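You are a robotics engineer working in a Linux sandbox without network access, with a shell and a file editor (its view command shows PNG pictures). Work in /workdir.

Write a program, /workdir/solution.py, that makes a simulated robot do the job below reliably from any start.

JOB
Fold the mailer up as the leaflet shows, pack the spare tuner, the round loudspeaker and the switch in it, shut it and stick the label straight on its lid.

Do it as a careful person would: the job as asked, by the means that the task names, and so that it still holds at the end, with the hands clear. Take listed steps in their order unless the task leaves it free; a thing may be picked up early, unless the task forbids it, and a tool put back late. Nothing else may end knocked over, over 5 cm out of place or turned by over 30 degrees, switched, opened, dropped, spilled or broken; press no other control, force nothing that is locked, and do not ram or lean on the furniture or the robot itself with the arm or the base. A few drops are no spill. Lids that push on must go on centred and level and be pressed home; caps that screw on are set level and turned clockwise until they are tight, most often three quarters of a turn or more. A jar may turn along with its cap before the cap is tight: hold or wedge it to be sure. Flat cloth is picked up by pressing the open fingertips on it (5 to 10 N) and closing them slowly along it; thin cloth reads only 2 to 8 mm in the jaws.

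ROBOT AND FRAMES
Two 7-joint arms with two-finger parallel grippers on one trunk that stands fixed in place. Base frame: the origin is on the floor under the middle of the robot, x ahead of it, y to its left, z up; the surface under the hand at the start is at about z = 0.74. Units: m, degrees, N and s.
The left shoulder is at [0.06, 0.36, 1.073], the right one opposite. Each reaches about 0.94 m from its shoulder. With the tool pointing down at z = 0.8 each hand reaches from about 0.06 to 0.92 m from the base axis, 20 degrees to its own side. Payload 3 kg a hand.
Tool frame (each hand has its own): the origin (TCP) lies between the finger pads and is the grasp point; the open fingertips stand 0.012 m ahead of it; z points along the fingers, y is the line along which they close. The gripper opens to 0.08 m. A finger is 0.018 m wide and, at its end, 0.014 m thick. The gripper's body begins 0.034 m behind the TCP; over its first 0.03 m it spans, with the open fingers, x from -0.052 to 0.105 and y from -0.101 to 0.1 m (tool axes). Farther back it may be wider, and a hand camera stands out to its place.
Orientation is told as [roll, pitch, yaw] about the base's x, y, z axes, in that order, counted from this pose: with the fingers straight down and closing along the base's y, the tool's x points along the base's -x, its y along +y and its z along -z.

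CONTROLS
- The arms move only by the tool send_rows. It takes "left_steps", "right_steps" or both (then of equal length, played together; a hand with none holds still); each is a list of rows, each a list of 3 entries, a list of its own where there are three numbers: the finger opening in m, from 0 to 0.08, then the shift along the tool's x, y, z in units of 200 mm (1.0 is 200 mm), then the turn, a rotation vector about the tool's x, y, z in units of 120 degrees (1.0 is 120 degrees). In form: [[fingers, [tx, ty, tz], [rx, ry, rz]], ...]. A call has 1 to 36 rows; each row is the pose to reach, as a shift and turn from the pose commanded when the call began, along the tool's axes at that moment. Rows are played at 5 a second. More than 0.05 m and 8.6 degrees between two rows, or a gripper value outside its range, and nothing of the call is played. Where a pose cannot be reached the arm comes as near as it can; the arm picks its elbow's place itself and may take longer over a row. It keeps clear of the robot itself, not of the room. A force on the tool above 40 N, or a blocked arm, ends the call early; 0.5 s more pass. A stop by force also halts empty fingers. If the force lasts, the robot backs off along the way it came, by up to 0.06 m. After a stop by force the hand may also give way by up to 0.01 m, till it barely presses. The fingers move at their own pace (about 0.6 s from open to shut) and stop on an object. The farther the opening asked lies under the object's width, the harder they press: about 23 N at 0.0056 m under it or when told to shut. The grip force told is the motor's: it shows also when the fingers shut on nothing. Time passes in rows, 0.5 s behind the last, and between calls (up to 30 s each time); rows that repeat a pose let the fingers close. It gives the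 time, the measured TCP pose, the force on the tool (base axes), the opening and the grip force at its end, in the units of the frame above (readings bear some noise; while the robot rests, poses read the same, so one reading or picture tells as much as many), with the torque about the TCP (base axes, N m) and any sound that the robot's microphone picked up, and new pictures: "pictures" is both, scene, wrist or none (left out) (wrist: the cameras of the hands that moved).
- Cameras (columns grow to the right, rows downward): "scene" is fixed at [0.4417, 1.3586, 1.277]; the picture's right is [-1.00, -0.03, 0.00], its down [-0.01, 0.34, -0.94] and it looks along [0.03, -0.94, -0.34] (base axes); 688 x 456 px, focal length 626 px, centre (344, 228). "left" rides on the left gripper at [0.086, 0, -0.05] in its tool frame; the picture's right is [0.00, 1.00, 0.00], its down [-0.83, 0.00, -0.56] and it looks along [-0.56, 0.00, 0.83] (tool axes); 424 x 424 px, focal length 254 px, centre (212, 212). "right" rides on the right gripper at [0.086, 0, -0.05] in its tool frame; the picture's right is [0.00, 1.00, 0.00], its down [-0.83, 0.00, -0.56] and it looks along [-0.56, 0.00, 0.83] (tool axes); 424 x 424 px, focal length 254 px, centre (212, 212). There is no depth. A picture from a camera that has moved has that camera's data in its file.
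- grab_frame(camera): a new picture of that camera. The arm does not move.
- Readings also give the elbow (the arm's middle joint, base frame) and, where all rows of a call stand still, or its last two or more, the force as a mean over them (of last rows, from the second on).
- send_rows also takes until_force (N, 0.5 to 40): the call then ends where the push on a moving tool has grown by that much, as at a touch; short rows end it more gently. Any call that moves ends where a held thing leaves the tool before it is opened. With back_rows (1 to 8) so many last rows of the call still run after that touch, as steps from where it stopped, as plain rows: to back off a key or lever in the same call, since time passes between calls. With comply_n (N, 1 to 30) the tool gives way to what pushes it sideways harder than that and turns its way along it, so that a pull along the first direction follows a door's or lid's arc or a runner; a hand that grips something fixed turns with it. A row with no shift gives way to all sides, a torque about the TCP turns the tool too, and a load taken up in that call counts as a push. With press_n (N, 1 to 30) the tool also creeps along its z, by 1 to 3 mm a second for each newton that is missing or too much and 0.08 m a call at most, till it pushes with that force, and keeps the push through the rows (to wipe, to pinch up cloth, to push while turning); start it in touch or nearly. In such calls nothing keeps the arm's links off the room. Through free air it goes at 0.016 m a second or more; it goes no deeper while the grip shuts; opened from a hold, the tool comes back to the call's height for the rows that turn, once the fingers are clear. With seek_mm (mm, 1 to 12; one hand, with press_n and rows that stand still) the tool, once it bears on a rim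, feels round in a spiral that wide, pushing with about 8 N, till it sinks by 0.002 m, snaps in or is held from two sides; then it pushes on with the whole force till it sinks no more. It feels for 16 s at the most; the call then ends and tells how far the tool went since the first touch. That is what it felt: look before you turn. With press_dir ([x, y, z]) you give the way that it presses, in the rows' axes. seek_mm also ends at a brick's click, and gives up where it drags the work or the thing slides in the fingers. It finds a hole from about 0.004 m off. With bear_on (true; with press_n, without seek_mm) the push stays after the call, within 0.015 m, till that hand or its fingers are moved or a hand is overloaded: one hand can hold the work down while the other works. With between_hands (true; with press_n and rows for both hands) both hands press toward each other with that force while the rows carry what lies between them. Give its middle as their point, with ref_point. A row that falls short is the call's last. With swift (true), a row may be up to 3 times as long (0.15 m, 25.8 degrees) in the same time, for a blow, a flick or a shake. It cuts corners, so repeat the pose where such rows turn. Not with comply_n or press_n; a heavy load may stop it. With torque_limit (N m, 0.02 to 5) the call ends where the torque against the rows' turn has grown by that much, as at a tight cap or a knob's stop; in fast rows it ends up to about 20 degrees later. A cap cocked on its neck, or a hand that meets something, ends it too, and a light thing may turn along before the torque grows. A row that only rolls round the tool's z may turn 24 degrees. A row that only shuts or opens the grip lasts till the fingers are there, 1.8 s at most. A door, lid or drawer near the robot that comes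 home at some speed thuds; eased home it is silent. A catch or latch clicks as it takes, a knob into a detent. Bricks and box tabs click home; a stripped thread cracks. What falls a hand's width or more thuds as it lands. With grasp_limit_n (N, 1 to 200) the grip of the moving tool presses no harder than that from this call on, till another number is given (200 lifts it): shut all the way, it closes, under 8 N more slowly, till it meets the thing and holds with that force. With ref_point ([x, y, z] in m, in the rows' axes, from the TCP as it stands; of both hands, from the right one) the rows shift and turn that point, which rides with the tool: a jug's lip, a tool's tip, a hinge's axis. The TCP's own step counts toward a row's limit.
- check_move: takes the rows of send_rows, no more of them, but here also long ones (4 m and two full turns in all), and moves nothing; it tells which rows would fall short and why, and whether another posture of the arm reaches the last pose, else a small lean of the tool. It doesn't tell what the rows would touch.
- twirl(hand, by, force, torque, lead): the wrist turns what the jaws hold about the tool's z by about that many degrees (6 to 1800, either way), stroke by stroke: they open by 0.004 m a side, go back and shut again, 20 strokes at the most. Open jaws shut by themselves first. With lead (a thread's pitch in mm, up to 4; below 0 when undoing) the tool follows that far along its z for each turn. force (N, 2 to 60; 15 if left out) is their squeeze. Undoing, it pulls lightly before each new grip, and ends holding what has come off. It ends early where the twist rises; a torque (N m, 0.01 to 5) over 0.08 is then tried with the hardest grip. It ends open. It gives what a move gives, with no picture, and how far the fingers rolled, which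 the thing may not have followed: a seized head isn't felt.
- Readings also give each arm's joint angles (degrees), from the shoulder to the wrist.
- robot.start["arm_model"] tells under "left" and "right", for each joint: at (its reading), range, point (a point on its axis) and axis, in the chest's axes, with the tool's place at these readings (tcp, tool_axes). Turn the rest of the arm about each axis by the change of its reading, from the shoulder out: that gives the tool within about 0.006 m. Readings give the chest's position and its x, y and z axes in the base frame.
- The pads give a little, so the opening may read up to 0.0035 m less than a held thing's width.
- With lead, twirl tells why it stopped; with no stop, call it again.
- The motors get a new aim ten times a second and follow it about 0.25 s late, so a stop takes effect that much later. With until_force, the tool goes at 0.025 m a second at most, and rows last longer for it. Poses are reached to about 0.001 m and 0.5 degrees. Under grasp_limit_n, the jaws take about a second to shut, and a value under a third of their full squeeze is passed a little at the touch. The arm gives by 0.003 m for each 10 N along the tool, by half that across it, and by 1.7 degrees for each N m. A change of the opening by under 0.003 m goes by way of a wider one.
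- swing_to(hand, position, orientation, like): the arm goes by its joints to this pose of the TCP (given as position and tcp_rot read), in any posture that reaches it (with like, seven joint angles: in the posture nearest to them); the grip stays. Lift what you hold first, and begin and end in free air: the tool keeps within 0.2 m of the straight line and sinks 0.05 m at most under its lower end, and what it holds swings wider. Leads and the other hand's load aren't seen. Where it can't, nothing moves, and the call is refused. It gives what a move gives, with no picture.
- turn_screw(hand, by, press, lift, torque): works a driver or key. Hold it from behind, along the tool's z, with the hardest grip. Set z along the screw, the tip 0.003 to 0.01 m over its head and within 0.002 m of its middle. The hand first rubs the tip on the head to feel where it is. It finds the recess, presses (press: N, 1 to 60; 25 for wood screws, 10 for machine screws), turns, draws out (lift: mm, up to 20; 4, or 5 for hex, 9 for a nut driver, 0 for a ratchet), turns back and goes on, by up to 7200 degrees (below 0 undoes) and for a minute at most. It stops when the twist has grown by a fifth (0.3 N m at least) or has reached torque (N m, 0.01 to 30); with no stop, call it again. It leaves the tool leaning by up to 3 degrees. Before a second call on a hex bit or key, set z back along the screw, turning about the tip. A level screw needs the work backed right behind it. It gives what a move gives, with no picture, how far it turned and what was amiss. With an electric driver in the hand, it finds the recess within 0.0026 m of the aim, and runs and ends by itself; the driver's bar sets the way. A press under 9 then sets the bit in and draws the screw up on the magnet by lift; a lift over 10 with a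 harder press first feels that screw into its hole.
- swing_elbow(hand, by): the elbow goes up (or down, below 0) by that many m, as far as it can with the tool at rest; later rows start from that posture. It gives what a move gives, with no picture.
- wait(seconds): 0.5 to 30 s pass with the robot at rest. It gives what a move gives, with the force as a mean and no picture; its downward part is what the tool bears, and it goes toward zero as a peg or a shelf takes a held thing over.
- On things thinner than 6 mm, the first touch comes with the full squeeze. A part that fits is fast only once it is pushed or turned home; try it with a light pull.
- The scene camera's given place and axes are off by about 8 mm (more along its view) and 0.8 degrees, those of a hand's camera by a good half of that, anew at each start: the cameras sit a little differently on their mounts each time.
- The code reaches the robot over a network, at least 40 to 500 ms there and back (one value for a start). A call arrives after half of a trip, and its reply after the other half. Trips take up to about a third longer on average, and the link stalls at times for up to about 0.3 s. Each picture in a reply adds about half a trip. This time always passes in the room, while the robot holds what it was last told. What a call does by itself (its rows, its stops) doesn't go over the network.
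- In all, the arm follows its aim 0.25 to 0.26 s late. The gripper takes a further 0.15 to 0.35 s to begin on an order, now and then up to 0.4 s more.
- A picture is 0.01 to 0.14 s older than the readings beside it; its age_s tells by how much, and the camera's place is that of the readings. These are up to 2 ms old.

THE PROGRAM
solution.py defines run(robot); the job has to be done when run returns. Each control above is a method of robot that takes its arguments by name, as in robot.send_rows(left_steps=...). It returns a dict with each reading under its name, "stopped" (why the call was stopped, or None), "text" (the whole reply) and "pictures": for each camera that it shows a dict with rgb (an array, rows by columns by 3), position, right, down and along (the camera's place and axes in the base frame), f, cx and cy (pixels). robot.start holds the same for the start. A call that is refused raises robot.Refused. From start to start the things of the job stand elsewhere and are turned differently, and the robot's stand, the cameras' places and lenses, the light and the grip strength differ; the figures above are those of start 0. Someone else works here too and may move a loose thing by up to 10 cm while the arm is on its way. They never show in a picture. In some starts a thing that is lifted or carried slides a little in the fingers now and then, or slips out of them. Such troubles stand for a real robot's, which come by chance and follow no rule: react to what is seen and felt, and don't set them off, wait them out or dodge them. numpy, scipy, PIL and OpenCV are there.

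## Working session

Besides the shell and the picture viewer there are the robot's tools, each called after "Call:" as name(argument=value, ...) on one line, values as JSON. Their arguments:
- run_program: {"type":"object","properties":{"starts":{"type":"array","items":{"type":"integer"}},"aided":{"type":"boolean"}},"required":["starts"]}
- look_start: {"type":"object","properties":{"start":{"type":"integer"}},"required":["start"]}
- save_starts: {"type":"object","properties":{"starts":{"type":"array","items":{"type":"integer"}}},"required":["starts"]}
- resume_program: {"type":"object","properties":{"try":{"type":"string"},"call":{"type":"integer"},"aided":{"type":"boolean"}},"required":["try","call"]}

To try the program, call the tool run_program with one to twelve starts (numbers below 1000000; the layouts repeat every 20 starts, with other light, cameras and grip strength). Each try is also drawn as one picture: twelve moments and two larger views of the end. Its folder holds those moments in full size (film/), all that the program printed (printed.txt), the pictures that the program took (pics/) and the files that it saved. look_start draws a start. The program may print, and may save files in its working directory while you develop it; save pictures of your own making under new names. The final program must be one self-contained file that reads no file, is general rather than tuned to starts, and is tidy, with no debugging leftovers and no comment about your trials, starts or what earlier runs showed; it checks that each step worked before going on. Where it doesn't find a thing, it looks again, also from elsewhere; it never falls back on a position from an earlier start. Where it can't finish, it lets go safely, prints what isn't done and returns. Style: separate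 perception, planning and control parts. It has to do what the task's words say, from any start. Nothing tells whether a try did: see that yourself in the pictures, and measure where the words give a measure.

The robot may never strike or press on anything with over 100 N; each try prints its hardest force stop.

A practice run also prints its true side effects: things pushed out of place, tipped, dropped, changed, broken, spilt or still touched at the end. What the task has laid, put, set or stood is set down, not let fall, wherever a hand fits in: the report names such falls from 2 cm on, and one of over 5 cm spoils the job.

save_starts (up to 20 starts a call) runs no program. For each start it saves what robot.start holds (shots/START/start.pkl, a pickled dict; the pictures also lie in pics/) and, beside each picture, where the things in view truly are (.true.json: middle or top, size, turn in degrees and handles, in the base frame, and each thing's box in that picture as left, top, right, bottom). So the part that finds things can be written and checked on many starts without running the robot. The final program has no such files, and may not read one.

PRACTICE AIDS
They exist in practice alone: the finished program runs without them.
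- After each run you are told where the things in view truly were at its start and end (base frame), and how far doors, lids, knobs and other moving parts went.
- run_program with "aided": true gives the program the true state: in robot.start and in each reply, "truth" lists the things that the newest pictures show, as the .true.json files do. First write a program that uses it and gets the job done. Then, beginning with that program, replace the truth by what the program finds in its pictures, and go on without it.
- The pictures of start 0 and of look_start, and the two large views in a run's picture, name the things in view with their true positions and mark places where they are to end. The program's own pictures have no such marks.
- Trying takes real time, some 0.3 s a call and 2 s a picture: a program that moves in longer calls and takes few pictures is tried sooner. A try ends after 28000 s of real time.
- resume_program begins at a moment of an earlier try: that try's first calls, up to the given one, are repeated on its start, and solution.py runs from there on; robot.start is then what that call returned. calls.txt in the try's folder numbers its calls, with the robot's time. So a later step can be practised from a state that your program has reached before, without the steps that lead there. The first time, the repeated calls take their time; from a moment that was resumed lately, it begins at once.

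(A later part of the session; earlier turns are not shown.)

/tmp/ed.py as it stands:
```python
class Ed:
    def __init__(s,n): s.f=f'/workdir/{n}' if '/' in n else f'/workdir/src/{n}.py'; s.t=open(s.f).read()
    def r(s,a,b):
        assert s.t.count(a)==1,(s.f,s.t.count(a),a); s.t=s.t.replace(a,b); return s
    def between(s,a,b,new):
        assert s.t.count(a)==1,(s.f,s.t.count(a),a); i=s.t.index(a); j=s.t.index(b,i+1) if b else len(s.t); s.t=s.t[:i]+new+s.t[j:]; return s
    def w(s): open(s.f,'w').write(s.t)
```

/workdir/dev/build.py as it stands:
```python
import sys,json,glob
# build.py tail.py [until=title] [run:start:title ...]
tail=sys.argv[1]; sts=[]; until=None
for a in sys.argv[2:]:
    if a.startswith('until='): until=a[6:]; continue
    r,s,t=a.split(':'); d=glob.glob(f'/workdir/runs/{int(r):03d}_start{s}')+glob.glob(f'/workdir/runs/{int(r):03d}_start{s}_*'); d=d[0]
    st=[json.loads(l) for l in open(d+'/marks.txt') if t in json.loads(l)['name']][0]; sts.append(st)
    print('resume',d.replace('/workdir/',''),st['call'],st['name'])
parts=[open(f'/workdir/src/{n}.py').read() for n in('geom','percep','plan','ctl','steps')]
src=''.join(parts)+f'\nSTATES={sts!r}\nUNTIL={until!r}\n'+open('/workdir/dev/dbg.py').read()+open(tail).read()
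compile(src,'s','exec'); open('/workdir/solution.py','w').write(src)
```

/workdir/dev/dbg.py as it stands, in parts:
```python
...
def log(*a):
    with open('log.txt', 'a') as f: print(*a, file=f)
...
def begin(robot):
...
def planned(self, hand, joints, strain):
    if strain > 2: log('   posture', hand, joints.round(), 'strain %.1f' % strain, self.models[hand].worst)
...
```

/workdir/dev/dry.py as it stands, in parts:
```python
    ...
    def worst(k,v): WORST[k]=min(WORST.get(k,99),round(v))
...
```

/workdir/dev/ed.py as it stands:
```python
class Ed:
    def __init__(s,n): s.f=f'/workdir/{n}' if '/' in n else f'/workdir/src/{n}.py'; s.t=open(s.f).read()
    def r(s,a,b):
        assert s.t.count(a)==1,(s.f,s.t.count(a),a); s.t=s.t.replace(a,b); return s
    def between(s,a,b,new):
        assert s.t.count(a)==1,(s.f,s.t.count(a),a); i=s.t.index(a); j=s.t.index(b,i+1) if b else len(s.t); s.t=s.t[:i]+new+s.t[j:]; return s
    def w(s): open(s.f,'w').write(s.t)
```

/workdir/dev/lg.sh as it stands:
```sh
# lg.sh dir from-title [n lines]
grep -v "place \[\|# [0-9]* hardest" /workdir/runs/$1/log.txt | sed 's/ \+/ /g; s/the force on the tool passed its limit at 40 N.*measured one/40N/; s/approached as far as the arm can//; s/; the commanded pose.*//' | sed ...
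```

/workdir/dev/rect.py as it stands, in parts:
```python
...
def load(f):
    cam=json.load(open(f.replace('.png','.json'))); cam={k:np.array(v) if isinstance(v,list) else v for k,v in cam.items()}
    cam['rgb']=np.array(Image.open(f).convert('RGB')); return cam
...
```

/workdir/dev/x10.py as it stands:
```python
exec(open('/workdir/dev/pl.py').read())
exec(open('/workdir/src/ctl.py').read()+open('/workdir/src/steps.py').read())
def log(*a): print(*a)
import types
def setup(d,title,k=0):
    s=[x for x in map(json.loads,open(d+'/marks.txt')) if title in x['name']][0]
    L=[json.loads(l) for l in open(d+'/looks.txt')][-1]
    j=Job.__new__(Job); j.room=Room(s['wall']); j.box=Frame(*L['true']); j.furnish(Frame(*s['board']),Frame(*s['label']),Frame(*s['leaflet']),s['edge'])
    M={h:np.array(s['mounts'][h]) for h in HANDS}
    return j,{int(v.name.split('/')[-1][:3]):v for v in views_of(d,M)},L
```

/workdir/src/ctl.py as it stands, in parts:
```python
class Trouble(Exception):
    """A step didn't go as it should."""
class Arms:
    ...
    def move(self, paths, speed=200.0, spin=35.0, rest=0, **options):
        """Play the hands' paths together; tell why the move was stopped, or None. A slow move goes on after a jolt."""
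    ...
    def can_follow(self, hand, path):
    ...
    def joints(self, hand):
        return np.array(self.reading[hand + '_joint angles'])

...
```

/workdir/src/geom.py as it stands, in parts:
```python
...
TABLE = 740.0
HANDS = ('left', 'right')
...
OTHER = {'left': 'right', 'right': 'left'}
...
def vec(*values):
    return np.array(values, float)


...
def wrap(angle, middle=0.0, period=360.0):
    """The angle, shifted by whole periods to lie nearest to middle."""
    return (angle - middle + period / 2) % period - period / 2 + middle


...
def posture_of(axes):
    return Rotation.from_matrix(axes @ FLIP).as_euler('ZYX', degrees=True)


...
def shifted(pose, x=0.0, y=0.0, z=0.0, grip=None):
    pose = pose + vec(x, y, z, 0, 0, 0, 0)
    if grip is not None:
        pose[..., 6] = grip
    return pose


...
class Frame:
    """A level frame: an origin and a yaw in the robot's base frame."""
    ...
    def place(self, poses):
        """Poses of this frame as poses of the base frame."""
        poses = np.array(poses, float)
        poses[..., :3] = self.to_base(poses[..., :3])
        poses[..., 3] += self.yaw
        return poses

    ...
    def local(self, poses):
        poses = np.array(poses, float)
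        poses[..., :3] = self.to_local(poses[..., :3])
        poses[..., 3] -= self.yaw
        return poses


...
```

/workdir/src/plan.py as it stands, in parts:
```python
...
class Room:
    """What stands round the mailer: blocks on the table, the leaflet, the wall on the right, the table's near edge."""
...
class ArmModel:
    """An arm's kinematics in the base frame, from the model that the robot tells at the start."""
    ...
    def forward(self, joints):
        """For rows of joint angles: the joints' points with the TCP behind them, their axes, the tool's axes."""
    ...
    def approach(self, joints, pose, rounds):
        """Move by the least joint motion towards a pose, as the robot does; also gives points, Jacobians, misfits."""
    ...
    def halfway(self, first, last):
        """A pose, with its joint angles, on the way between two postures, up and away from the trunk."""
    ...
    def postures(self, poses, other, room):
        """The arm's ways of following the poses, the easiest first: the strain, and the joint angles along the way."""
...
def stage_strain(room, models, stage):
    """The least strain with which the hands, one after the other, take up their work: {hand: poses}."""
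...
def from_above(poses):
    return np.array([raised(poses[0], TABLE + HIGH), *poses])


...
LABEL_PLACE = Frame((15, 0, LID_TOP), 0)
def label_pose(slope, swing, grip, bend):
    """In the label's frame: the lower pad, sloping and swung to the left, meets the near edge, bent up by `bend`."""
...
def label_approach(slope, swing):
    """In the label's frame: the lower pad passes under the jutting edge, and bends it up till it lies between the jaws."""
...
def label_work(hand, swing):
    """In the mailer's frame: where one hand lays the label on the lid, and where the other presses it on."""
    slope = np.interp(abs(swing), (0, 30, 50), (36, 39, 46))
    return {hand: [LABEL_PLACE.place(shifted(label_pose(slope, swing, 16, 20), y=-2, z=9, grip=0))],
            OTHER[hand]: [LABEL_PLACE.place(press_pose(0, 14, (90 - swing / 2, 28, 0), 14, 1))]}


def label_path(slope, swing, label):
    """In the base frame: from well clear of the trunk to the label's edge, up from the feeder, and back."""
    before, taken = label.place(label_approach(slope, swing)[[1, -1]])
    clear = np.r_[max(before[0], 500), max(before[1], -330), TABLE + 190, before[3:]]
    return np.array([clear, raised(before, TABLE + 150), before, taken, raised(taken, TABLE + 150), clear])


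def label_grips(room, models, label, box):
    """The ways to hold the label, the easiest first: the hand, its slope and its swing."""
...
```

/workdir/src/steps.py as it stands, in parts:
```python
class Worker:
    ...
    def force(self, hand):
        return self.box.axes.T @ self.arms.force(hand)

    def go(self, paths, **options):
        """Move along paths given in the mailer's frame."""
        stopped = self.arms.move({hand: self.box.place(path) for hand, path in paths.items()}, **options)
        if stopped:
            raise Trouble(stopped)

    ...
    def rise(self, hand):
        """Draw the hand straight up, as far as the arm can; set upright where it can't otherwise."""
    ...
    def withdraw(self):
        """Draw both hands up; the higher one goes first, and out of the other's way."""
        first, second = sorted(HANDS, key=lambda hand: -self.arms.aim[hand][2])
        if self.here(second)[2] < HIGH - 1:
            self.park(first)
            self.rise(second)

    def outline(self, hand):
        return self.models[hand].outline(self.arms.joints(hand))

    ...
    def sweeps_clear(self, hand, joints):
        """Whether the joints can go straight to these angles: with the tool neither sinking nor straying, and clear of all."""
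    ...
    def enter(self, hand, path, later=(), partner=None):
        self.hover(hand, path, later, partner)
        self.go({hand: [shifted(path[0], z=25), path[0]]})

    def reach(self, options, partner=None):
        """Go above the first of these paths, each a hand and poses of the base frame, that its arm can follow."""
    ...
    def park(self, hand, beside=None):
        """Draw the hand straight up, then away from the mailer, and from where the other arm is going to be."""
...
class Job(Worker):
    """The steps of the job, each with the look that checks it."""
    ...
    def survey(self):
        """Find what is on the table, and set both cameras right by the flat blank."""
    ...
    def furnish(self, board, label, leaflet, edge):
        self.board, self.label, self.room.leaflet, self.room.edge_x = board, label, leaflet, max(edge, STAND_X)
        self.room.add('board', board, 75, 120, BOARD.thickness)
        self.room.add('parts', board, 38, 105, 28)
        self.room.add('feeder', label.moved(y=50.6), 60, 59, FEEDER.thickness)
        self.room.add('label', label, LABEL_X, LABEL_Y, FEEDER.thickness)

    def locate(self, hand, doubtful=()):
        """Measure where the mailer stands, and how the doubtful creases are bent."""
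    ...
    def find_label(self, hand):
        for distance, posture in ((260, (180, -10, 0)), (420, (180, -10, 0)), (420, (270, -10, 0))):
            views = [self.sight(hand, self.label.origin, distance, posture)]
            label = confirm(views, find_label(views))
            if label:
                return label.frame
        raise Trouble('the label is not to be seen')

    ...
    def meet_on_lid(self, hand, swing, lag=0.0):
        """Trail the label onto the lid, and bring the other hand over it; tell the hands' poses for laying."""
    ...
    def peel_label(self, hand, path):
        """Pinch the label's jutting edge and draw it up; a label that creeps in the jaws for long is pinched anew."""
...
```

Call:
run_program(starts=[33], aided=true)

```text
start 33: the program ran to its end; ended at 229 s after 124 calls; force stops 1, the hardest at 40 N; side effects: pc label is still touched; picture: runs/085_start33/film.png
truly, at the start (base frame, m): mailer middle [0.425, -0.06, 0.741], turned -32.0 degrees; spare tuner middle [0.539, 0.335, 0.753], turned 172.0 degrees; mailer inside top [0.427, -0.057, 0.743], turned -32.0 degrees; round loudspeaker middle [0.619, 0.328, 0.757], turned 82.0 degrees; switch middle [0.698, 0.318, 0.755], turned 82.0 degrees; label middle [0.48, -0.377, 0.815], turned -61.0 degrees; order board middle [0.619, 0.328, 0.743], turned 82.0 degrees; mailer tuck flap middle [0.549, 0.141, 0.741], turned to -0.0 degrees (shut 90.0, open 0.0); mailer left lid wing middle [0.423, 0.13, 0.741], turned to 0.0 degrees (shut 90.0, open 0.0); mailer lid middle [0.509, 0.076, 0.741], turned to -0.0 degrees (shut 90.0, open 0.0); mailer right outer wall middle [0.528, -0.124, 0.741], turned to -0.0 degrees (shut 90.0, open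 0.0); mailer right wall top middle [0.554, -0.14, 0.741], turned to 0.0 degrees (shut 90.0, open 0.0); mailer right front ear middle [0.48, -0.188, 0.741], turned to -0.0 degrees (shut 90.0, open 0.0); mailer right inner wall middle [0.58, -0.156, 0.741], turned to 0.0 degrees (shut 90.0, open 0.0); mailer right back ear middle [0.563, -0.052, 0.741], turned to 0.0 degrees (shut 90.0, open 0.0); mailer front wall middle [0.383, -0.129, 0.741], turned to 0.0 degrees (shut 90.0, open 0.0)
truly, at the end (base frame, m): mailer middle [0.425, -0.06, 0.741], turned -32.0 degrees; spare tuner middle [0.539, 0.335, 0.753], turned 172.0 degrees; mailer inside top [0.427, -0.057, 0.743], turned -32.0 degrees; round loudspeaker middle [0.619, 0.328, 0.757], turned 82.0 degrees; switch middle [0.698, 0.318, 0.755], turned 82.0 degrees; label middle [0.537, -0.24, 1.038], turned -61.0 degrees; label feeder middle [0.524, -0.353, 0.777], turned -61.0 degrees; mailer right front ear middle [0.48, -0.188, 0.741], turned to -0.0 degrees (shut 90.0, open 0.0); mailer right inner wall middle [0.58, -0.156, 0.741], turned to 0.0 degrees (shut 90.0, open 0.0); mailer right wall top middle [0.554, -0.14, 0.741], turned to 0.0 degrees (shut 90.0, open 0.0); mailer right outer wall middle [0.528, -0.124, 0.741], turned to -0.0 degrees (shut 90.0, open 0.0); mailer left lid wing middle [0.423, 0.13, 0.741], turned to 0.0 degrees (shut 90.0, open 0.0); mailer front wall middle [0.383, -0.129, 0.741], turned to 0.0 degrees (shut 90.0, open 0.0); mailer tuck flap middle [0.549, 0.141, 0.741], turned to -0.0 degrees (shut 90.0, open 0.0); order board middle [0.619, 0.328, 0.743], turned 82.0 degrees; mailer right back ear middle [0.563, -0.052, 0.741], turned to 0.0 degrees (shut 90.0, open 0.0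)
truly, parts that move: mailer tuck flap turns from 90 (shut) to 0 (open) degrees: -0 at the start, -0 to -0 on the way, -0 at the end; mailer left lid wing turns from 90 (shut) to 0 (open) degrees: 0 at the start, 0 to 0 on the way, 0 at the end; mailer lid turns from 90 (shut) to 0 (open) degrees: -0 at the start, -0 to -0 on the way, -0 at the end; mailer right outer wall turns from 90 (shut) to 0 (open) degrees: -0 at the start, -0 to -0 on the way, -0 at the end; mailer right wall top turns from 90 (shut) to 0 (open) degrees: 0 at the start, 0 to 0 on the way, 0 at the end; mailer right front ear turns from 90 (shut) to 0 (open) degrees: -0 at the start, -0 to -0 on the way, -0 at the end; mailer right inner wall turns from 90 (shut) to 0 (open) degrees: 0 at the start, 0 to 0 on the way, 0 at the end; mailer right back ear turns from 90 (shut) to 0 (open) degrees: 0 at the start, 0 to 0 on the way, 0 at the end
```

```bash
cd /workdir; grep -a "TRY\|home\| up \|  #" runs/085_start33/log.txt | cut -c1-140
```

```text
  # 42 stopped in row 4 (right hand): the force on the tool passed its limit at 40 N (the readings are from after the stop); the commanded p
[79] 164.1 up [ -1.1 -26.5  71.3] F[-0.3  0.2  0.4] g0.1 label [-0.5 -4.4 48. ] -0 tilt 49 [0.837, 0.888]
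home [ 520.  -250.  1060.   119.2   -0.1  -46.     0. ] [ 75.1 -24.2 -53.6 135.8 142.  -15.9 -70.4]
TRY (0, 0, 60) True 1.9 [-0.  -0.1  0.2  0.1 -1.2 -0.2  1.3]
TRY (0, 0, -60) True 1.3 [ 1.1 -0.8 -0.4  0.3 -2.  -0.5  2. ]
TRY (60, 0, 0) True 1.6 [-0.9 -0.2  1.1  0.5 -1.4  0.6  1.8]
TRY (-60, 0, 0) True 1.4 [ 0.9 -1.7 -0.   0.5 -3.4 -1.   3. ]
TRY (0, 60, 0) True 1.5 [ 1.5 -1.6 -0.4  0.2 -2.9 -1.3  2.4]
TRY (0, -60, 0) True 1.5 [-1.8  0.1  2.1  1.2 -3.7  0.9  4.5]
TRY (60, 0, 15) True 1.6 [-1.5  0.3  1.6  0.3 -1.3  0.2  1.8]
TRY (-60, 0, 15) True 1.4 [ 0.3 -0.7 -0.1  0.1 -1.  -0.4  0.5]
TRY (0, 60, 15) True 1.5 [-0.1 -0.3  0.1  0.2 -0.4 -0.2  0.1]
TRY (0, -60, 15) True 1.8 [-3.2  0.3  3.3  0.8 -2.6  1.2  3.6]
TRY (60, 0, 40) True 2.1 [-3.8  0.1  4.   0.6 -1.5  0.6  2.1]
TRY (-60, 0, 40) True 2.3 [ 0.2 -0.5  0.2  0.2 -1.2 -0.6  1. ]
TRY (0, 60, 40) True 1.6 [ 0.4 -1.7  0.2  0.4 -2.1 -1.1  1.4]
TRY (0, -60, 40) True 1.8 [-2.   0.   2.   0.4 -1.   0.6  1.2]
TRY (0, 0, 15) True 1.1 [-0.7  0.3  0.6  0.2 -0.   0.5  0.3]
TRY (60, 0, -15) True 1.5 [ 0.1 -0.2  0.1  0.6 -1.6 -0.1  2. ]
TRY (0, -60, -15) True 1.8 [-1.2  0.5  0.9 -0.1  1.   0.8 -0.7]
TRY (0, 0, 150) True 2.5 [-0.5 -0.7  0.6 -0.  -0.  -0.7 -0.4]
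TRY (0, -100, 100) True 1.8 [ 2.4 -0.2 -2.4  0.1  0.4 -0.  -0.5]
TRY (-100, 0, 100) True 2.1 [-0.5 -1.6  1.1  0.7 -3.5 -1.3  2.6]
```

```bash
cd /workdir; cat > dev/t5.py <<'E'
def trials(job, tag):
    A = job.arms; hand = 'right'; M = job.models[hand]
    home = A.aim[hand].copy(); j0 = A.joints(hand); log('home', tag, home, j0)
    def pose_of(j):
        pts, _, tool = M.forward(j[None]); return np.r_[pts[0, 7], posture_of(tool[0]), 0]
    C = []
    for n, j1 in (('A', vec(6, 21, 42, 114, -97, 37, -162)), ('B', vec(29, 17, 16, 114, -91, 30, -161))):
        C += [(n + str(f), pose_of(j0 + f * (j1 - j0)), j0 + f * (j1 - j0)) for f in (0.25, 0.5, 0.75, 1)]
        b = j1
        for k in range(2):
            p, b = M.halfway(j0, b); C.append((n + 'half%d' % k, p, b))
    for n, p, j in C:
        t = A.reading['clock']; ok = A.swing(hand, p, j); s = f'TRY {tag} {n} {ok} {A.reading["clock"] - t:.1f} {p[:6].round()} {(A.joints(hand) - j).round() if ok else j.round()}'
        if ok:
            j1 = A.joints(hand); back = A.swing(hand, home, j0); s += f' back {back}'
            if not back: s += str([A.swing(hand, pose_of(q), q) for q in np.linspace(j1, j0, 7)[1:]])
        log(s, np.abs(A.joints(hand) - j0).max().round())
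def run(robot):
    job = begin(robot); job.survey(); job.park('left'); job.label = job.find_label('right')
    hand, slope, swing = 'right', 44, -0.1
    job.reach([(hand, label_path(slope, swing, job.label))])
    trials(job, 'empty')
    job.reach([(hand, label_path(slope, swing, job.label))])
    path = job.box.local(label_path(slope, swing, job.label))
    job.go({hand: path[:2]}); job.peel_label(hand, label_approach(slope, swing)); job.go({hand: shifted(path[-2:], grip=0)}, speed=100)
    job.rise(hand); trials(job, 'label')
E
python dev/build.py dev/t5.py
```

```text
(no output)
```

Call:
run_program(starts=[33], aided=true)

```text
start 33: the program ran to its end; ended at 436 s after 185 calls; force stops 0; side effects: pc label is still touched; picture: runs/086_start33/film.png
truly, at the start (base frame, m): mailer middle [0.425, -0.06, 0.741], turned -32.0 degrees; spare tuner middle [0.539, 0.335, 0.753], turned 172.0 degrees; mailer inside top [0.427, -0.057, 0.743], turned -32.0 degrees; round loudspeaker middle [0.619, 0.328, 0.757], turned 82.0 degrees; switch middle [0.698, 0.318, 0.755], turned 82.0 degrees; label middle [0.48, -0.377, 0.815], turned -61.0 degrees; order board middle [0.619, 0.328, 0.743], turned 82.0 degrees; mailer tuck flap middle [0.549, 0.141, 0.741], turned to -0.0 degrees (shut 90.0, open 0.0); mailer left lid wing middle [0.423, 0.13, 0.741], turned to 0.0 degrees (shut 90.0, open 0.0); mailer lid middle [0.509, 0.076, 0.741], turned to -0.0 degrees (shut 90.0, open 0.0); mailer right outer wall middle [0.528, -0.124, 0.741], turned to -0.0 degrees (shut 90.0, open 0.0); mailer right wall top middle [0.554, -0.14, 0.741], turned to 0.0 degrees (shut 90.0, open 0.0); mailer right front ear middle [0.48, -0.188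, 0.741], turned to -0.0 degrees (shut 90.0, open 0.0); mailer right inner wall middle [0.58, -0.156, 0.741], turned to 0.0 degrees (shut 90.0, open 0.0); mailer right back ear middle [0.563, -0.052, 0.741], turned to 0.0 degrees (shut 90.0, open 0.0); mailer front wall middle [0.383, -0.129, 0.741], turned to 0.0 degrees (shut 90.0, open 0.0)
truly, at the end (base frame, m): mailer middle [0.425, -0.06, 0.741], turned -32.0 degrees; spare tuner middle [0.539, 0.335, 0.753], turned 172.0 degrees; mailer inside top [0.427, -0.057, 0.743], turned -32.0 degrees; round loudspeaker middle [0.619, 0.328, 0.757], turned 82.0 degrees; switch middle [0.698, 0.318, 0.755], turned 82.0 degrees; label middle [0.52, -0.318, 1.001], turned -61.0 degrees; label feeder middle [0.522, -0.353, 0.777], turned -61.0 degrees; mailer right front ear middle [0.48, -0.188, 0.741], turned to -0.0 degrees (shut 90.0, open 0.0); mailer right inner wall middle [0.58, -0.156, 0.741], turned to 0.0 degrees (shut 90.0, open 0.0); mailer right wall top middle [0.554, -0.14, 0.741], turned to 0.0 degrees (shut 90.0, open 0.0); mailer left lid wing middle [0.423, 0.13, 0.741], turned to 0.0 degrees (shut 90.0, open 0.0); mailer right outer wall middle [0.528, -0.124, 0.741], turned to -0.0 degrees (shut 90.0, open 0.0); mailer front wall middle [0.383, -0.129, 0.741], turned to 0.0 degrees (shut 90.0, open 0.0); mailer tuck flap middle [0.549, 0.141, 0.741], turned to -0.0 degrees (shut 90.0, open 0.0); order board middle [0.619, 0.328, 0.743], turned 82.0 degrees; mailer left back ear middle [0.37, 0.067, 0.741], turned to 0.0 degrees (shut 90.0, open 0.0)
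truly, parts that move: mailer tuck flap turns from 90 (shut) to 0 (open) degrees: -0 at the start, -0 to -0 on the way, -0 at the end; mailer left lid wing turns from 90 (shut) to 0 (open) degrees: 0 at the start, 0 to 0 on the way, 0 at the end; mailer lid turns from 90 (shut) to 0 (open) degrees: -0 at the start, -0 to -0 on the way, -0 at the end; mailer right outer wall turns from 90 (shut) to 0 (open) degrees: -0 at the start, -0 to -0 on the way, -0 at the end; mailer right wall top turns from 90 (shut) to 0 (open) degrees: 0 at the start, 0 to 0 on the way, 0 at the end; mailer right front ear turns from 90 (shut) to 0 (open) degrees: -0 at the start, -0 to -0 on the way, -0 at the end; mailer right inner wall turns from 90 (shut) to 0 (open) degrees: 0 at the start, 0 to 0 on the way, 0 at the end; mailer right back ear turns from 90 (shut) to 0 (open) degrees: 0 at the start, 0 to 0 on the way, 0 at the end
```

```bash
cd /workdir; grep -a "TRY\|home\| up \|  #" runs/086_start33/log.txt | sed 's/  */ /g' | cut -c1-170; cat runs/086_start33/printed.txt | tail -5
```

```text
home empty [ 500. -330. 1025. 119.3 -0.1 -46. 80. ] [ 69.9 -33.4 -60.9 141.7 140.1 -15.1 -82.2]
TRY empty A0.25 True 2.6 [ 620. -278. 1185. -136. 61. 18.] [-1. 0. 1. 0. 0. 0. -0.] back True 6.0
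TRY empty A0.5 True 3.7 [ 621. -77. 1186. -51. -4. 48.] [ 4. -0. -4. 0. -2. 0. 2.] back True 6.0
TRY empty A0.75 True 5.1 [ 572. 39. 1064. 34. -33. -10.] [ 5. -0. -5. 0. 1. -0. -1.] back True 8.0
TRY empty A1 True 6.4 [ 567. 103. 1024. 101. 0. -54.] [-1. 0. 1. 0. 0. 0. -0.] back True 9.0
TRY empty Ahalf0 True 3.4 [ 533. -114. 1096. -51. -4. 48.] [ 0. 0. -0. -0. 0. -0. -1.] back True 4.0
TRY empty Ahalf1 True 3.1 [ 516. -222. 1172. -142. 52. 12.] [-2. -0. 2. -0. 2. 1. -1.] back True 6.0
TRY empty B0.25 True 2.2 [ 622. -293. 1173. -144. 61. 11.] [-2. 0. 1. 0. -1. 0. 2.] back True 11.0
TRY empty B0.5 True 3.6 [ 634. -102. 1212. -56. -1. 53.] [-0. 0. 0. 0. -1. -0. 1.] back True 7.0
TRY empty B0.75 True 4.9 [ 587. 35. 1109. 27. -40. -5.] [-0. 0. 0. -0. 0. 0. -0.] back True 11.0
TRY empty B1 True 6.3 [ 566. 102. 1021. 100. 0. -54.] [ 1. -0. -1. 0. 0. -0. -0.] back True 7.0
TRY empty Bhalf0 True 3.7 [ 533. -114. 1100. -56. -1. 53.] [ 1. -0. -1. -0. 2. -0. -2.] back True 7.0
TRY empty Bhalf1 True 2.4 [ 516. -223. 1174. -147. 49. 10.] [-5. 3. 3. -1. 5. 3. -4.] back True 6.0
[170] 429.2 up [ 0.4 -24.7 71.7] F[0.2 0.1 0.1] g0.3 label [-0.1 -1. 47. ] -0 tilt 49 [0.837, 0.887]
home label [ 500. -330. 1025. 119.3 -0.1 -46. 0. ] [ 70.2 -34.3 -59.8 142.6 135.1 -15.6 -76.5]
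TRY label A0.25 False 0.0 [ 617. -269. 1191. -136. 61. 17.] [ 54. -20. -34. 135. 77. -2. -98.] 0.0
TRY label A0.5 False 0.0 [ 615. -69. 1187. -51. -5. 48.] [ 38. -7. -9. 128. 19. 11. -119.] 0.0
TRY label A0.75 False 0.0 [ 569. 42. 1065. 34. -34. -10.] [ 22. 7. 17. 121. -39. 24. -141.] 0.0
TRY label A1 False 0.0 [ 567. 103. 1024. 101. 0. -54.] [ 6. 21. 42. 114. -97. 37. -162.] 0.0
TRY label Ahalf0 False 0.0 [ 533. -113. 1098. -51. -5. 48.] [ 52. -15. -19. 150. 31. -5. -132.] 0.0
TRY label Ahalf1 False 0.0 [ 516. -222. 1174. -142. 52. 12.] [ 11. -33. 12. 154. 51. 7. -56.] 0.0
TRY label B0.25 False 0.0 [ 620. -284. 1179. -145. 61. 10.] [ 60. -21. -41. 135. 79. -4. -98.] 0.0
TRY label B0.5 False 0.0 [ 628. -94. 1214. -56. -1. 53.] [ 50. -9. -22. 128. 22. 7. -119.] 0.0
TRY label B0.75 False 0.0 [ 584. 38. 1110. 27. -40. -5.] [ 39. 4. -3. 121. -34. 19. -140.] 0.0
TRY label B1 False 0.0 [ 566. 102. 1021. 100. 0. -54.] [ 29. 17. 16. 114. -91. 30. -161.] 0.0
TRY label Bhalf0 False 0.0 [ 533. -114. 1102. -56. -1. 53.] [ 65. -17. -32. 153. 24. -14. -121.] 0.0
TRY label Bhalf1 False 0.0 [ 516. -222. 1177. -147. 50. 10.] [ 1. -34. 21. 153. 50. 11. -49.] 0.0
```

```bash
cd /workdir; sed -n '/^def label_pose/,/^def label_work/p' src/plan.py; cat > dev/x20.py <<'E'
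exec(open('/workdir/dev/x10.py').read())
import pickle
from multiprocessing import Pool
np.set_printoptions(precision=0)
def log(*a): pass
S={}
for d in sorted(glob.glob('/workdir/runs/07[2-9]*')+glob.glob('/workdir/runs/08[0-4]*')):
    try: s=[x for x in map(json.loads,open(d+'/marks.txt')) if 'stick' in x['name']][0]
    except Exception: continue
    S[int(d.split('start')[1].split('_')[0])%20]=s
def job(n):
    s=S[n]; j=Job.__new__(Job); j.room=Room(s['wall']); j.box=Frame(*s['box']); j.furnish(Frame(*s['board']),Frame(*s['label']),Frame(*s['leaflet']),s['edge']); j.room.blocks.pop('parts')
    start=pickle.load(open(f'/workdir/shots/{n}/start.pkl','rb')); j.models={h:ArmModel(start,h) for h in HANDS}; return j
def one(n):
    j=job(n); out=[]
    for hand,slope,swing in label_grips(j.room,j.models,j.label,j.box)[:5]:
        M=j.models[hand]; path=label_path(slope,swing,j.label); pose=label_work(hand,swing)[hand][0]; lay=j.box.place([shifted(pose,y=20,z=45),pose])
        sep=M.postures(from_above(path),None,j.room)[0][0]+M.postures(from_above(lay),None,j.room)[0][0]
        r=[M.postures(from_above(np.r_[path,lay]),None,j.room)[0][0]]
        mid=(path[-1]+lay[0])/2; mid[2]=TABLE+250; mid[3]=path[-1][3]+wrap(lay[0][3]-path[-1][3])/2
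        r.append(M.postures(from_above(np.r_[path,[mid*(1,1,1,1,0,0,1)],lay]),None,j.room)[0][0])
        out.append(f'{hand[0]}{slope}/{swing:.0f}: {sep:.0f} {r[0]:.0f} {r[1]:.0f}')
    return f'{n} {j.label.origin[:2]} {j.label.yaw:.0f} box {j.box.origin[:2]} {j.box.yaw:.0f} '+' | '.join(out)
if __name__=='__main__':
    for o in Pool(2).imap(one,sorted(S)): print(o,flush=True)
E
OMP_NUM_THREADS=1 OPENBLAS_NUM_THREADS=1 timeout 570 python dev/x20.py
```

```text
def label_pose(slope, swing, grip, bend):
    """In the label's frame: the lower pad, sloping and swung to the left, meets the near edge, bent up by `bend`."""
    edge = vec(0, -11 - 22 * cos(bend), 22 * sin(bend))
    pose = make_pose(edge, (0, 0, 90 - slope), grip, (0, grip / 2, 0))
    axes = tool_axes(pose[3:6])
    pose = swung(pose, pose[:3] + (TIP - 7) * axes[:, 2], axes[:, 1], abs(swing))
    return on_side('right' if swing >= 0 else 'left', pose)


def label_approach(slope, swing):
    """In the label's frame: the lower pad passes under the jutting edge, and bends it up till it lies between the jaws."""
    wide = (10 + 16 * sin(slope)) / cos(slope)
    under = label_pose(slope, swing, wide, 0)
    bending = [shifted(label_pose(slope, swing, wide, bend), y=2 - bend / 15) for bend in (0, 10, 18)]
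    deeper = 2.5 - abs(swing) / 25
    return np.array([shifted(under, y=-22, z=20), shifted(under, y=-22, z=-3), shifted(under, z=-3), *bending,
                     shifted(label_pose(slope, swing, 16, 18), y=1),
                     shifted(label_pose(slope, swing, 0, slope), y=deeper * cos(slope), z=-deeper * sin(slope), grip=14)])


def label_work(hand, swing):
0 [ 453. -247.] -80 box [498.  61.] -89 l44/0: 3 2 3 | l54/0: 2 2 2 | l44/-0: 3 3 3 | l54/-0: 2 2 2 | l34/0: 4 3 3
1 [ 496. -403.] -76 box [574. 117.] -99 r37/-30: 2 34 34 | r46/-30: 2 35 33 | r56/-30: 2 47 34 | r44/-0: 3 54 132 | r34/-0: 5 60 175
2 [ 317. -340.] -92 box [544. 150.] -90 l56/50: 5 27 27 | l56/30: 10 67 22 | l46/50: 6 48 89 | l46/30: 11 80 31 | l37/30: 13 97 42
3 [ 397. -409.] -117 box [513.  14.] -89 r56/50: 1 1 2 | r46/50: 2 2 2 | l44/-0: 7 7 7 | l44/0: 7 7 8 | l54/-0: 7 7 7
4 [ 335. -245.] -109 box [500.  61.] -88 l34/0: 2 2 2 | l34/-0: 2 2 2 | l44/0: 2 1 2 | l44/-0: 2 1 1 | l54/-0: 1 1 1
5 [ 522. -422.] -99 box [573. 105.] -79 r37/30: 2 2 2 | r46/30: 1 1 2 | r56/30: 1 1 1 | r46/-50: 1 1 2 | r56/-50: 1 1 1
6 [ 424. -388.] -81 box [481.  14.] -89 r56/-50: 3 2 4 | r46/-50: 3 3 4 | l46/50: 7 62 62 | l56/50: 7 39 33 | r56/30: 9 21 15
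7 [ 454. -413.] -114 box [515.  46.] -88 r46/50: 1 1 2 | r54/0: 3 3 4 | r54/-0: 3 3 25 | r56/50: 1 1 2 | r44/0: 5 5 6
8 [ 438. -483.] -73 box [556.  30.] -109 r46/-30: 2 43 31 | r56/-30: 2 80 31 | r37/-30: 3 36 33 | r54/0: 6 6 8 | r54/-0: 6 14 255
9 [ 432. -363.] -104 box [497.  61.] -90 r56/50: 2 2 2 | r46/50: 2 2 3 | l44/0: 5 5 5 | l44/-0: 5 5 5 | l54/-0: 5 5 5
10 [ 457. -448.] -75 box [516. -47.] -89 r56/-50: 2 2 2 | r46/-50: 3 3 3 | r56/30: 3 3 4 | r44/0: 6 94 97 | r44/-0: 6 98 47
11 [ 554. -140.] -121 box [577. 152.] -77 r34/0: 1 1 1 | r34/-0: 1 1 4 | r44/0: 1 1 1 | r44/-0: 1 1 4 | r37/30: 1 1 2
12 [ 331. -374.] -107 box [498.  59.] -90 l56/50: 11 12 14 | l46/30: 22 22 60 | l37/30: 23 22 91 | l56/30: 22 22 39 | l46/50: 17 23 24
13 [ 480. -377.] -61 box [574. 121.] -79 r44/-0: 3 47 24 | r56/-50: 1 1 1 | r37/-30: 6 11 13 | r46/-50: 2 2 2 | r34/-0: 4 70 34
14 [ 541. -460.] -65 box [497.  44.] -109 r37/-30: 1 41 23 | r34/-0: 2 534 673 | r46/-30: 1 26 22 | r56/-30: 1 49 23 | r44/-0: 2 47 318
15 [ 485. -401.] -61 box [496. 168.] -90 r54/-0: 3 48 72 | r56/-30: 3 34 29 | r44/-0: 4 49 77 | r34/-0: 6 128 86 | r46/-30: 8 37 33
16 [ 437. -420.] -98 box [572. 120.] -79 r54/0: 7 10 30 | r54/-0: 7 10 67 | r56/-50: 6 6 6 | r56/50: 9 9 10 | l56/50: 11 21 13
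17 [ 366. -392.] -97 box [572.  -2.] -109 l56/30: 5 10 138 | l46/30: 6 12 222 | l37/30: 7 17 267 | l56/50: 7 16 17 | l46/50: 8 11 31
18 [ 536. -277.] -89 box [517.  43.] -89 r37/30: 1 1 2 | r46/30: 1 1 1 | r56/30: 1 1 1 | l34/0: 3 3 3 | l44/0: 3 3 3
19 [ 420. -330.] -113 box [571. -16.] -108 l34/0: 4 3 17 | l34/-0: 4 3 3 | l44/-0: 3 3 3 | l44/0: 3 3 17 | l54/-0: 3 3 3
```

```bash
cd /workdir; cat > dev/x21.py <<'E'
exec(open('/workdir/dev/x20.py').read().split("def one")[0])
def one(n):
  j=job(n); res=''
  for box in (j.box,Frame((480,0,TABLE),-90)):
    out=[]
    for hand in HANDS:
        for size, slopes in ((0.1, (34, 44, 54)), (30, (37, 46, 56)), (50, (46, 56))):
            for swing in (size,-size):
              for slope in slopes:
                M=j.models[hand]; path=label_path(slope,swing,j.label); pose=label_work(hand,swing)[hand][0]; lay=box.place([shifted(pose,y=20,z=45),pose])
                c=M.postures(from_above(np.r_[path,lay]),None,j.room)[0][0]; out.append((c,f'{hand[0]}{slope}/{swing:.0f}:{c:.0f}'+(f'[{M.worst.argmax()}]' if c>5 else '')))
    res+=' '.join(o for _,o in sorted(out)[:4])+' || '
  return f'{n} {j.label.origin[:2]} {j.label.yaw:.0f} box {j.box.origin[:2]} {j.box.yaw:.0f} '+res
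if __name__=='__main__':
    for o in Pool(2).imap(one,(1,2,8,12,14,15,16,17)): print(o,flush=True)
E
time OMP_NUM_THREADS=1 OPENBLAS_NUM_THREADS=1 timeout 570 python dev/x21.py
```

```text
1 [ 496. -403.] -76 box [574. 117.] -99 r56/30:4 r46/30:5 r37/30:6[8] r56/50:13[6] || r56/30:2 r56/-50:2 r46/-50:3 r56/50:3 || 
2 [ 317. -340.] -92 box [544. 150.] -90 l56/50:27[6] l46/50:48[0] l56/30:67[0] l46/30:80[0] || l56/30:11[0] l46/30:12[0] l37/30:13[0] l56/50:27[6] || 
8 [ 438. -483.] -73 box [556.  30.] -109 r54/0:6[3] r54/-0:14[0] r56/30:14[6] r56/50:15[7] || r54/0:5[3] r56/-50:7[3] r56/30:10[7] r56/50:13[7] || 
12 [ 331. -374.] -107 box [498.  59.] -90 l56/50:12[6] l56/30:22[0] l46/30:22[0] l37/30:22[0] || l46/30:10[0] l37/30:10[0] l56/30:10[0] l56/50:12[6] || 
14 [ 541. -460.] -65 box [497.  44.] -109 r56/50:3 r46/50:4 r56/30:7[3] r54/-0:11[0] || r56/50:2 r46/50:3 r56/-50:4 r56/30:7[3] || 
15 [ 485. -401.] -61 box [496. 168.] -90 r56/50:11[6] r46/50:13[6] r56/30:13[0] r56/-30:34[6] || r56/50:3 r46/50:5 r56/30:11[6] r54/-0:26[6] || 
16 [ 437. -420.] -98 box [572. 120.] -79 r56/-50:6[7] r56/50:9[7] r54/0:10[6] r54/-0:10[6] || r56/-50:7[7] r56/50:8[7] r54/0:8[7] r54/-0:8[7] || 
17 [ 366. -392.] -97 box [572.  -2.] -109 l56/30:10[0] l46/50:11[5] l46/30:12[0] l56/50:16[0] || l56/30:11[0] l46/30:11[0] l37/30:12[0] l54/0:15[6] || 
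real	0m34.940s
user	1m5.802s
sys	0m0.115s
```

```bash
cd /workdir; cat > /tmp/e.py <<'E'
exec(open('/workdir/dev/ed.py').read())
Ed('steps').between("    def travel(self, hand, pose, joints, splits=3):","    def enter(self",'''    def swing(self, hand, pose, joints, splits=3):
        """Swing to a pose of the base frame, by postures in between where the way isn't clear; tell whether it came there."""
        if (splits < 2 or self.sweeps_clear(hand, joints)) and self.arms.swing(hand, pose, joints):
            return True
        log('   split', hand, splits)
        return (splits > 0 and self.swing(hand, *self.models[hand].halfway(self.arms.joints(hand), joints), splits - 1)
                and self.swing(hand, pose, joints, splits - 1))

    def glide(self, hand, poses):
        """Go in a line to the first of these poses, if the arm can follow them all so; tell whether it came there."""
        poses = shifted(poses, grip=self.arms.aim[hand][6])
        log('   glide', hand)
        return self.arms.can_follow(hand, poses) and not self.arms.move({hand: poses[0]})

    def travel(self, hand, pose, joints):
        if not (self.swing(hand, pose, joints) or self.glide(hand, [pose])):
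            raise Trouble(f'the {hand} arm finds no way')

    def hover(self, hand, path, later=(), partner=None, laden=False):
        """Go high above the path's start, in a posture that can follow it and leaves room for the partner's path."""
        self.rise(hand)
        poses = from_above(self.box.place([*path, *later]))
        ways = self.postures(hand, poses)
        if laden:  # With a load the arm won't swing by way of a tilt, so it keeps its posture if it can.
            kept = self.models[hand].postures([self.arms.aim[hand], *poses], None, self.room, self.arms.joints(hand))
            log('   kept %.1f best %.1f' % (kept[0][0], ways[0][0]))
            if kept[0][0] < ways[0][0] + REPOSTURE and self.glide(hand, poses):
                return
        if partner is not None:
            other, work = self.models[OTHER[hand]], from_above(partner)
            ways = [(strain + other.postures(work, self.models[hand].outline(joints[-1]), self.room)[0][0], joints)
                    for strain, joints in ways]
            ways.sort(key=lambda way: way[0])
        self.planned(hand, ways[0][1][0], ways[0][0])
        for joints in (joints for strain, joints in ways if strain < ways[0][0] + 25):
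            if self.swing(hand, poses[0], joints[0]) and self.arms.can_follow(hand, poses[1:len(path) + 1]):
                return
        if not self.glide(hand, poses[:len(path) + 1]):
            raise Trouble(f'the {hand} arm cannot follow its path from any posture')

''').r("def reach(self, options, partner=None):","def reach(self, options, **demands):").r("self.hover(hand, self.box.local(path), partner=partner)","self.hover(hand, self.box.local(path), **demands)")\
.between("        for hand, slope, swing in grips:\n","            self.withdraw()\n            self.locate(hand)",'''        for hand, slope, swing in grips:
            work = label_work(hand, swing)
            take_up = partial(self.reach, [(hand, label_path(slope, swing, self.label))],
                              later=work[hand], partner=self.box.place(work[OTHER[hand]]))
            with suppress(Trouble):
                take_up()
                self.meet_on_lid(hand, swing)
                if np.linalg.norm(self.force(hand)) < 4:
                    self.withdraw()
                    take_up()
                    return hand, slope, swing
''').r("""        pose, hold = work[hand][0], shifted(work[OTHER[hand]][0], y=lag)
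        self.reach([(hand, self.box.place([shifted(pose, y=20, z=45), pose]))], self.box.place([hold]))
        self.go({hand: shifted(pose, y=20, z=45)}, speed=100)
""","""        (above, pose), hold = work[hand], shifted(work[OTHER[hand]][0], y=lag)
        self.reach([(hand, self.box.place([above, pose]))], partner=self.box.place([hold]), laden=True)
        self.go({hand: above}, speed=100)
""").r("np.sum(side * spots[:, 0] > 71) > 40","np.sum(side * spots[:, 0] > 67) > 40").w()
Ed('plan').r("HIGH = 285.0\n","HIGH = 285.0\nREPOSTURE = 12.0\n").r('''    def postures(self, poses, other, room):
        """The arm's ways of following the poses, the easiest first: the strain, and the joint angles along the way."""
''','''    def postures(self, poses, other, room, start=None):
        """The arm's ways of following the poses, the easiest first: the strain, and the joint angles along the way."""
''').r("self.approach(seeds, poses[0], 25)","self.approach(seeds if start is None else start[None], poses[0], 25)")\
.r("""    return {hand: [LABEL_PLACE.place(shifted(label_pose(slope, swing, 16, 20), y=-2, z=9, grip=0))],
""","""    pose = LABEL_PLACE.place(shifted(label_pose(slope, swing, 16, 20), y=-2, z=9, grip=0))
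    return {hand: [shifted(pose, y=20, z=45), pose],
""").between("                laying = stage_strain(room, models, {who","    log('   label grips'","""                work = {who: box.place(poses) for who, poses in label_work(hand, swing).items()}
                laying = stage_strain(room, models, work)
                for slope in slopes:
                    path = label_path(slope, swing, label)
                    cost = models[hand].postures(from_above(path), None, room)[0][0] + laying + REPOSTURE
                    if cost < 50:
                        cost = min(cost, stage_strain(room, models, {**work, hand: np.r_[path, work[hand]]}))
                    options.append((cost + slope / 20 + (size / 40) ** 3, hand, slope, swing))
""").w()
E
python /tmp/e.py; grep -n "def shifted" -A6 src/geom.py; cat > dev/x21.py <<'E'
exec(open('/workdir/dev/x20.py').read().split("def one")[0])
def one(n):
    j=job(n); O=[]; globals()['log']=lambda *a:O.append(a[1][:3]); t=time.time(); label_grips(j.room,j.models,j.label,j.box)
    return f'{n} {O[0]} {time.time()-t:.0f}s'.replace("'",'').replace('ight','').replace('eft','')
if __name__=='__main__':
    for o in Pool(2).imap(one,sorted(S)): print(o,flush=True)
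E
OMP_NUM_THREADS=1 OPENBLAS_NUM_THREADS=1 timeout 570 python dev/x21.py; W=190 sh dev/lg.sh 084_start26 'fold the left wing' 45 | grep -v split | sed 's/bw=[0-9]* fw=[0-9]* //; s/ [lr]\(be\|fe\|iw\|ow\|wt\)=[0-9]*//g' | head -30
```

```text
66:def shifted(pose, x=0.0, y=0.0, z=0.0, grip=None):
67-    pose = pose + vec(x, y, z, 0, 0, 0, 0)
68-    if grip is not None:
69-        pose[..., 6] = grip
70-    return pose
71-
72-
0 [(5.4, l, 44, 0.1), (5.4, l, 54, 0.1), (5.4, l, 54, -0.1)] 8s
1 [(9.9, r, 56, 30), (10.3, r, 46, 30), (11.2, r, 37, 30)] 8s
2 [(22.4, l, 56, 50), (23.1, l, 46, 50), (26.5, l, 56, 30)] 5s
3 [(7.7, r, 46, 50), (7.7, r, 56, 50), (9.5, l, 44, -0.1)] 7s
4 [(4.0, l, 34, -0.1), (4.0, l, 34, 0.1), (4.2, l, 44, -0.1)] 10s
5 [(4.7, r, 37, 30), (4.7, r, 46, 30), (4.9, r, 56, 30)] 10s
6 [(7.3, r, 56, -50), (7.4, r, 46, -50), (13.2, r, 54, 0.1)] 8s
7 [(5.9, r, 54, 0.1), (6.0, r, 54, -0.1), (6.6, r, 46, 50)] 11s
8 [(9.2, r, 54, 0.1), (17.1, r, 46, -30), (17.2, r, 56, -30)] 7s
9 [(7.4, r, 46, 50), (7.4, r, 56, 50), (7.7, l, 44, 0.1)] 9s
10 [(6.7, r, 56, -50), (7.1, r, 46, -50), (8.2, r, 56, 30)] 7s
11 [(2.8, r, 34, 0.1), (2.8, r, 34, -0.1), (3.3, r, 44, 0.1)] 10s
12 [(16.8, l, 56, 50), (25.1, l, 37, 30), (25.2, l, 46, 30)] 7s
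13 [(6.0, r, 56, -50), (6.1, r, 46, -50), (11.3, r, 56, 30)] 8s
14 [(9.4, r, 56, 50), (9.9, r, 46, 50), (11.8, r, 56, 30)] 6s
15 [(16.2, r, 56, 50), (17.1, r, 46, 50), (17.4, r, 56, 30)] 7s
16 [(10.8, r, 56, -50), (13.2, r, 54, 0.1), (13.5, r, 54, -0.1)] 9s
17 [(13.3, l, 56, 30), (15.1, l, 46, 50), (15.2, l, 46, 30)] 8s
18 [(4.3, r, 37, 30), (4.6, r, 46, 30), (4.9, r, 56, 30)] 10s
19 [(5.2, l, 34, -0.1), (5.2, l, 34, 0.1), (5.5, l, 44, 0.1)] 10s
== fold the left wing call 536 clock 1337.8
 posture right [-68. 48. 109. 141. -73. 63. 80.] strain 2.3 [0.3 0.1 0. 0.1 0. 0.1 0. 0. 0.3 0. ]
[544] gripped r:[89.6 -27. 42.5] F[-0.2 0. 0.1] g9.3 | d(-0.3,0.4,-0.0) z-0
[545] dragged r:[89.3 -27.5 42.6] F[0.4 -0.2 0. ] g9.3 | d(-1.0,0.1,-0.1) z-0
[552] 160 l:[-102.2 34.1 127.9] F[-0.5 -1. -0.2] g80.0 r:[89.2 -27.5 42.6] F[0.9 -0.1 6. ] g9.3 | d(-0.9,0.4,-0.3) z-0 fw=90 llw=163 l=-4
[571] LOCATED 0.90 d(0.5,0.6,0.5) llw=96/100
== fold the right wing call 571 clock 1421.8
 posture left [-100. 20. 140. 146. -45. 44. 81.] strain 7.5 [2. 1.2 0. 0. 0. 0. 1.9 0.2 0.4 0.3]
[578] gripped l:[-89.2 -27.2 41.1] F[-0.1 0.1 -0.1] g9.2 | d(0.6,0.5,0.5) z-0 llw=96
[579] dragged l:[-89.4 -28.1 41.3] F[-0.4 -0.7 3.7] g9.2 | d(0.6,-0.3,0.5) z-0 llw=96
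[586] 160 r:[102.3 33.8 128.7] F[0.8 -0.9 -0.2] g79.4 l:[-90. -28.2 40.8] F[-1.2 -0.2 11.7] g9.2 | d(-0.4,-0.2,0.5) z0 llw=96 l=-4
[603] LOCATED 0.89 d(-0.0,0.2,0.2) rlw=93/94
== crease the tuck flap call 603 clock 1501.0
 label grips [(6.5, 'right', 56, -50), (6.8, 'right', 46, -50), (10.4, 'left', 46, 50), (10.5, 'left', 56, 50), (12.1, 'left', 56, 30)]
 posture left [-87. 59. 117. 153. -75. 67. 75.] strain 3.1 [0.6 0. 0. 0. 0. 0.2 0. 0.2 0.4 0. ]
[609] gripped l:[-90.9 -27.3 41.7] F[-0.1 -0.1 0. ] g9.3 | d(-0.8,-0.1,-0.2) z-0 llw=96
[610] dragged l:[-89.7 -27.7 41.6] F[-0.1 0.2 0.6] g9.3 | d(0.0,-0.4,-0.1) z-0 llw=96
 posture right [-47. 29. 84. 122. -25. 51. -40.] strain 2.4 [0.2 0.3 0.1 0. 0. 0. 0. 0. 1.2 0.6]
[620] 80 l:[-89.4 -27.6 41.5] F[-0.4 0.4 8.2] g9.3 r:[52.5 30.4 166.1] F[-1. -1.4 6.6] g6.6 | d(0.4,0.3,0.3) z-0 llw=96 rlw=93 tf=68
 # 621 stopped in row 4 (right hand): the held thing left the tool
 # 622 stopped in row 4 (right hand): the held thing left the tool
 # 623 stopped in row 5 (right hand): the held thing left the tool
[640] LOCATED 0.88 d(0.3,-0.3,0.0) 
== shut the lid call 640 clock 1592.7
 posture right [ 70. 0. -30. 129. -15. 40. 50.] strain 3.4 [0.2 0.1 0. 0. 0. 0. 2.4 0. 0.1 0.1]
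[646] alone r:[28.8 -50.3 128.5] F[-0.3 -1.5 2.9] g40.0 | d(0.2,1.2,0.9) z-0 llw=96 l=34 rlw=93 tf=90
```

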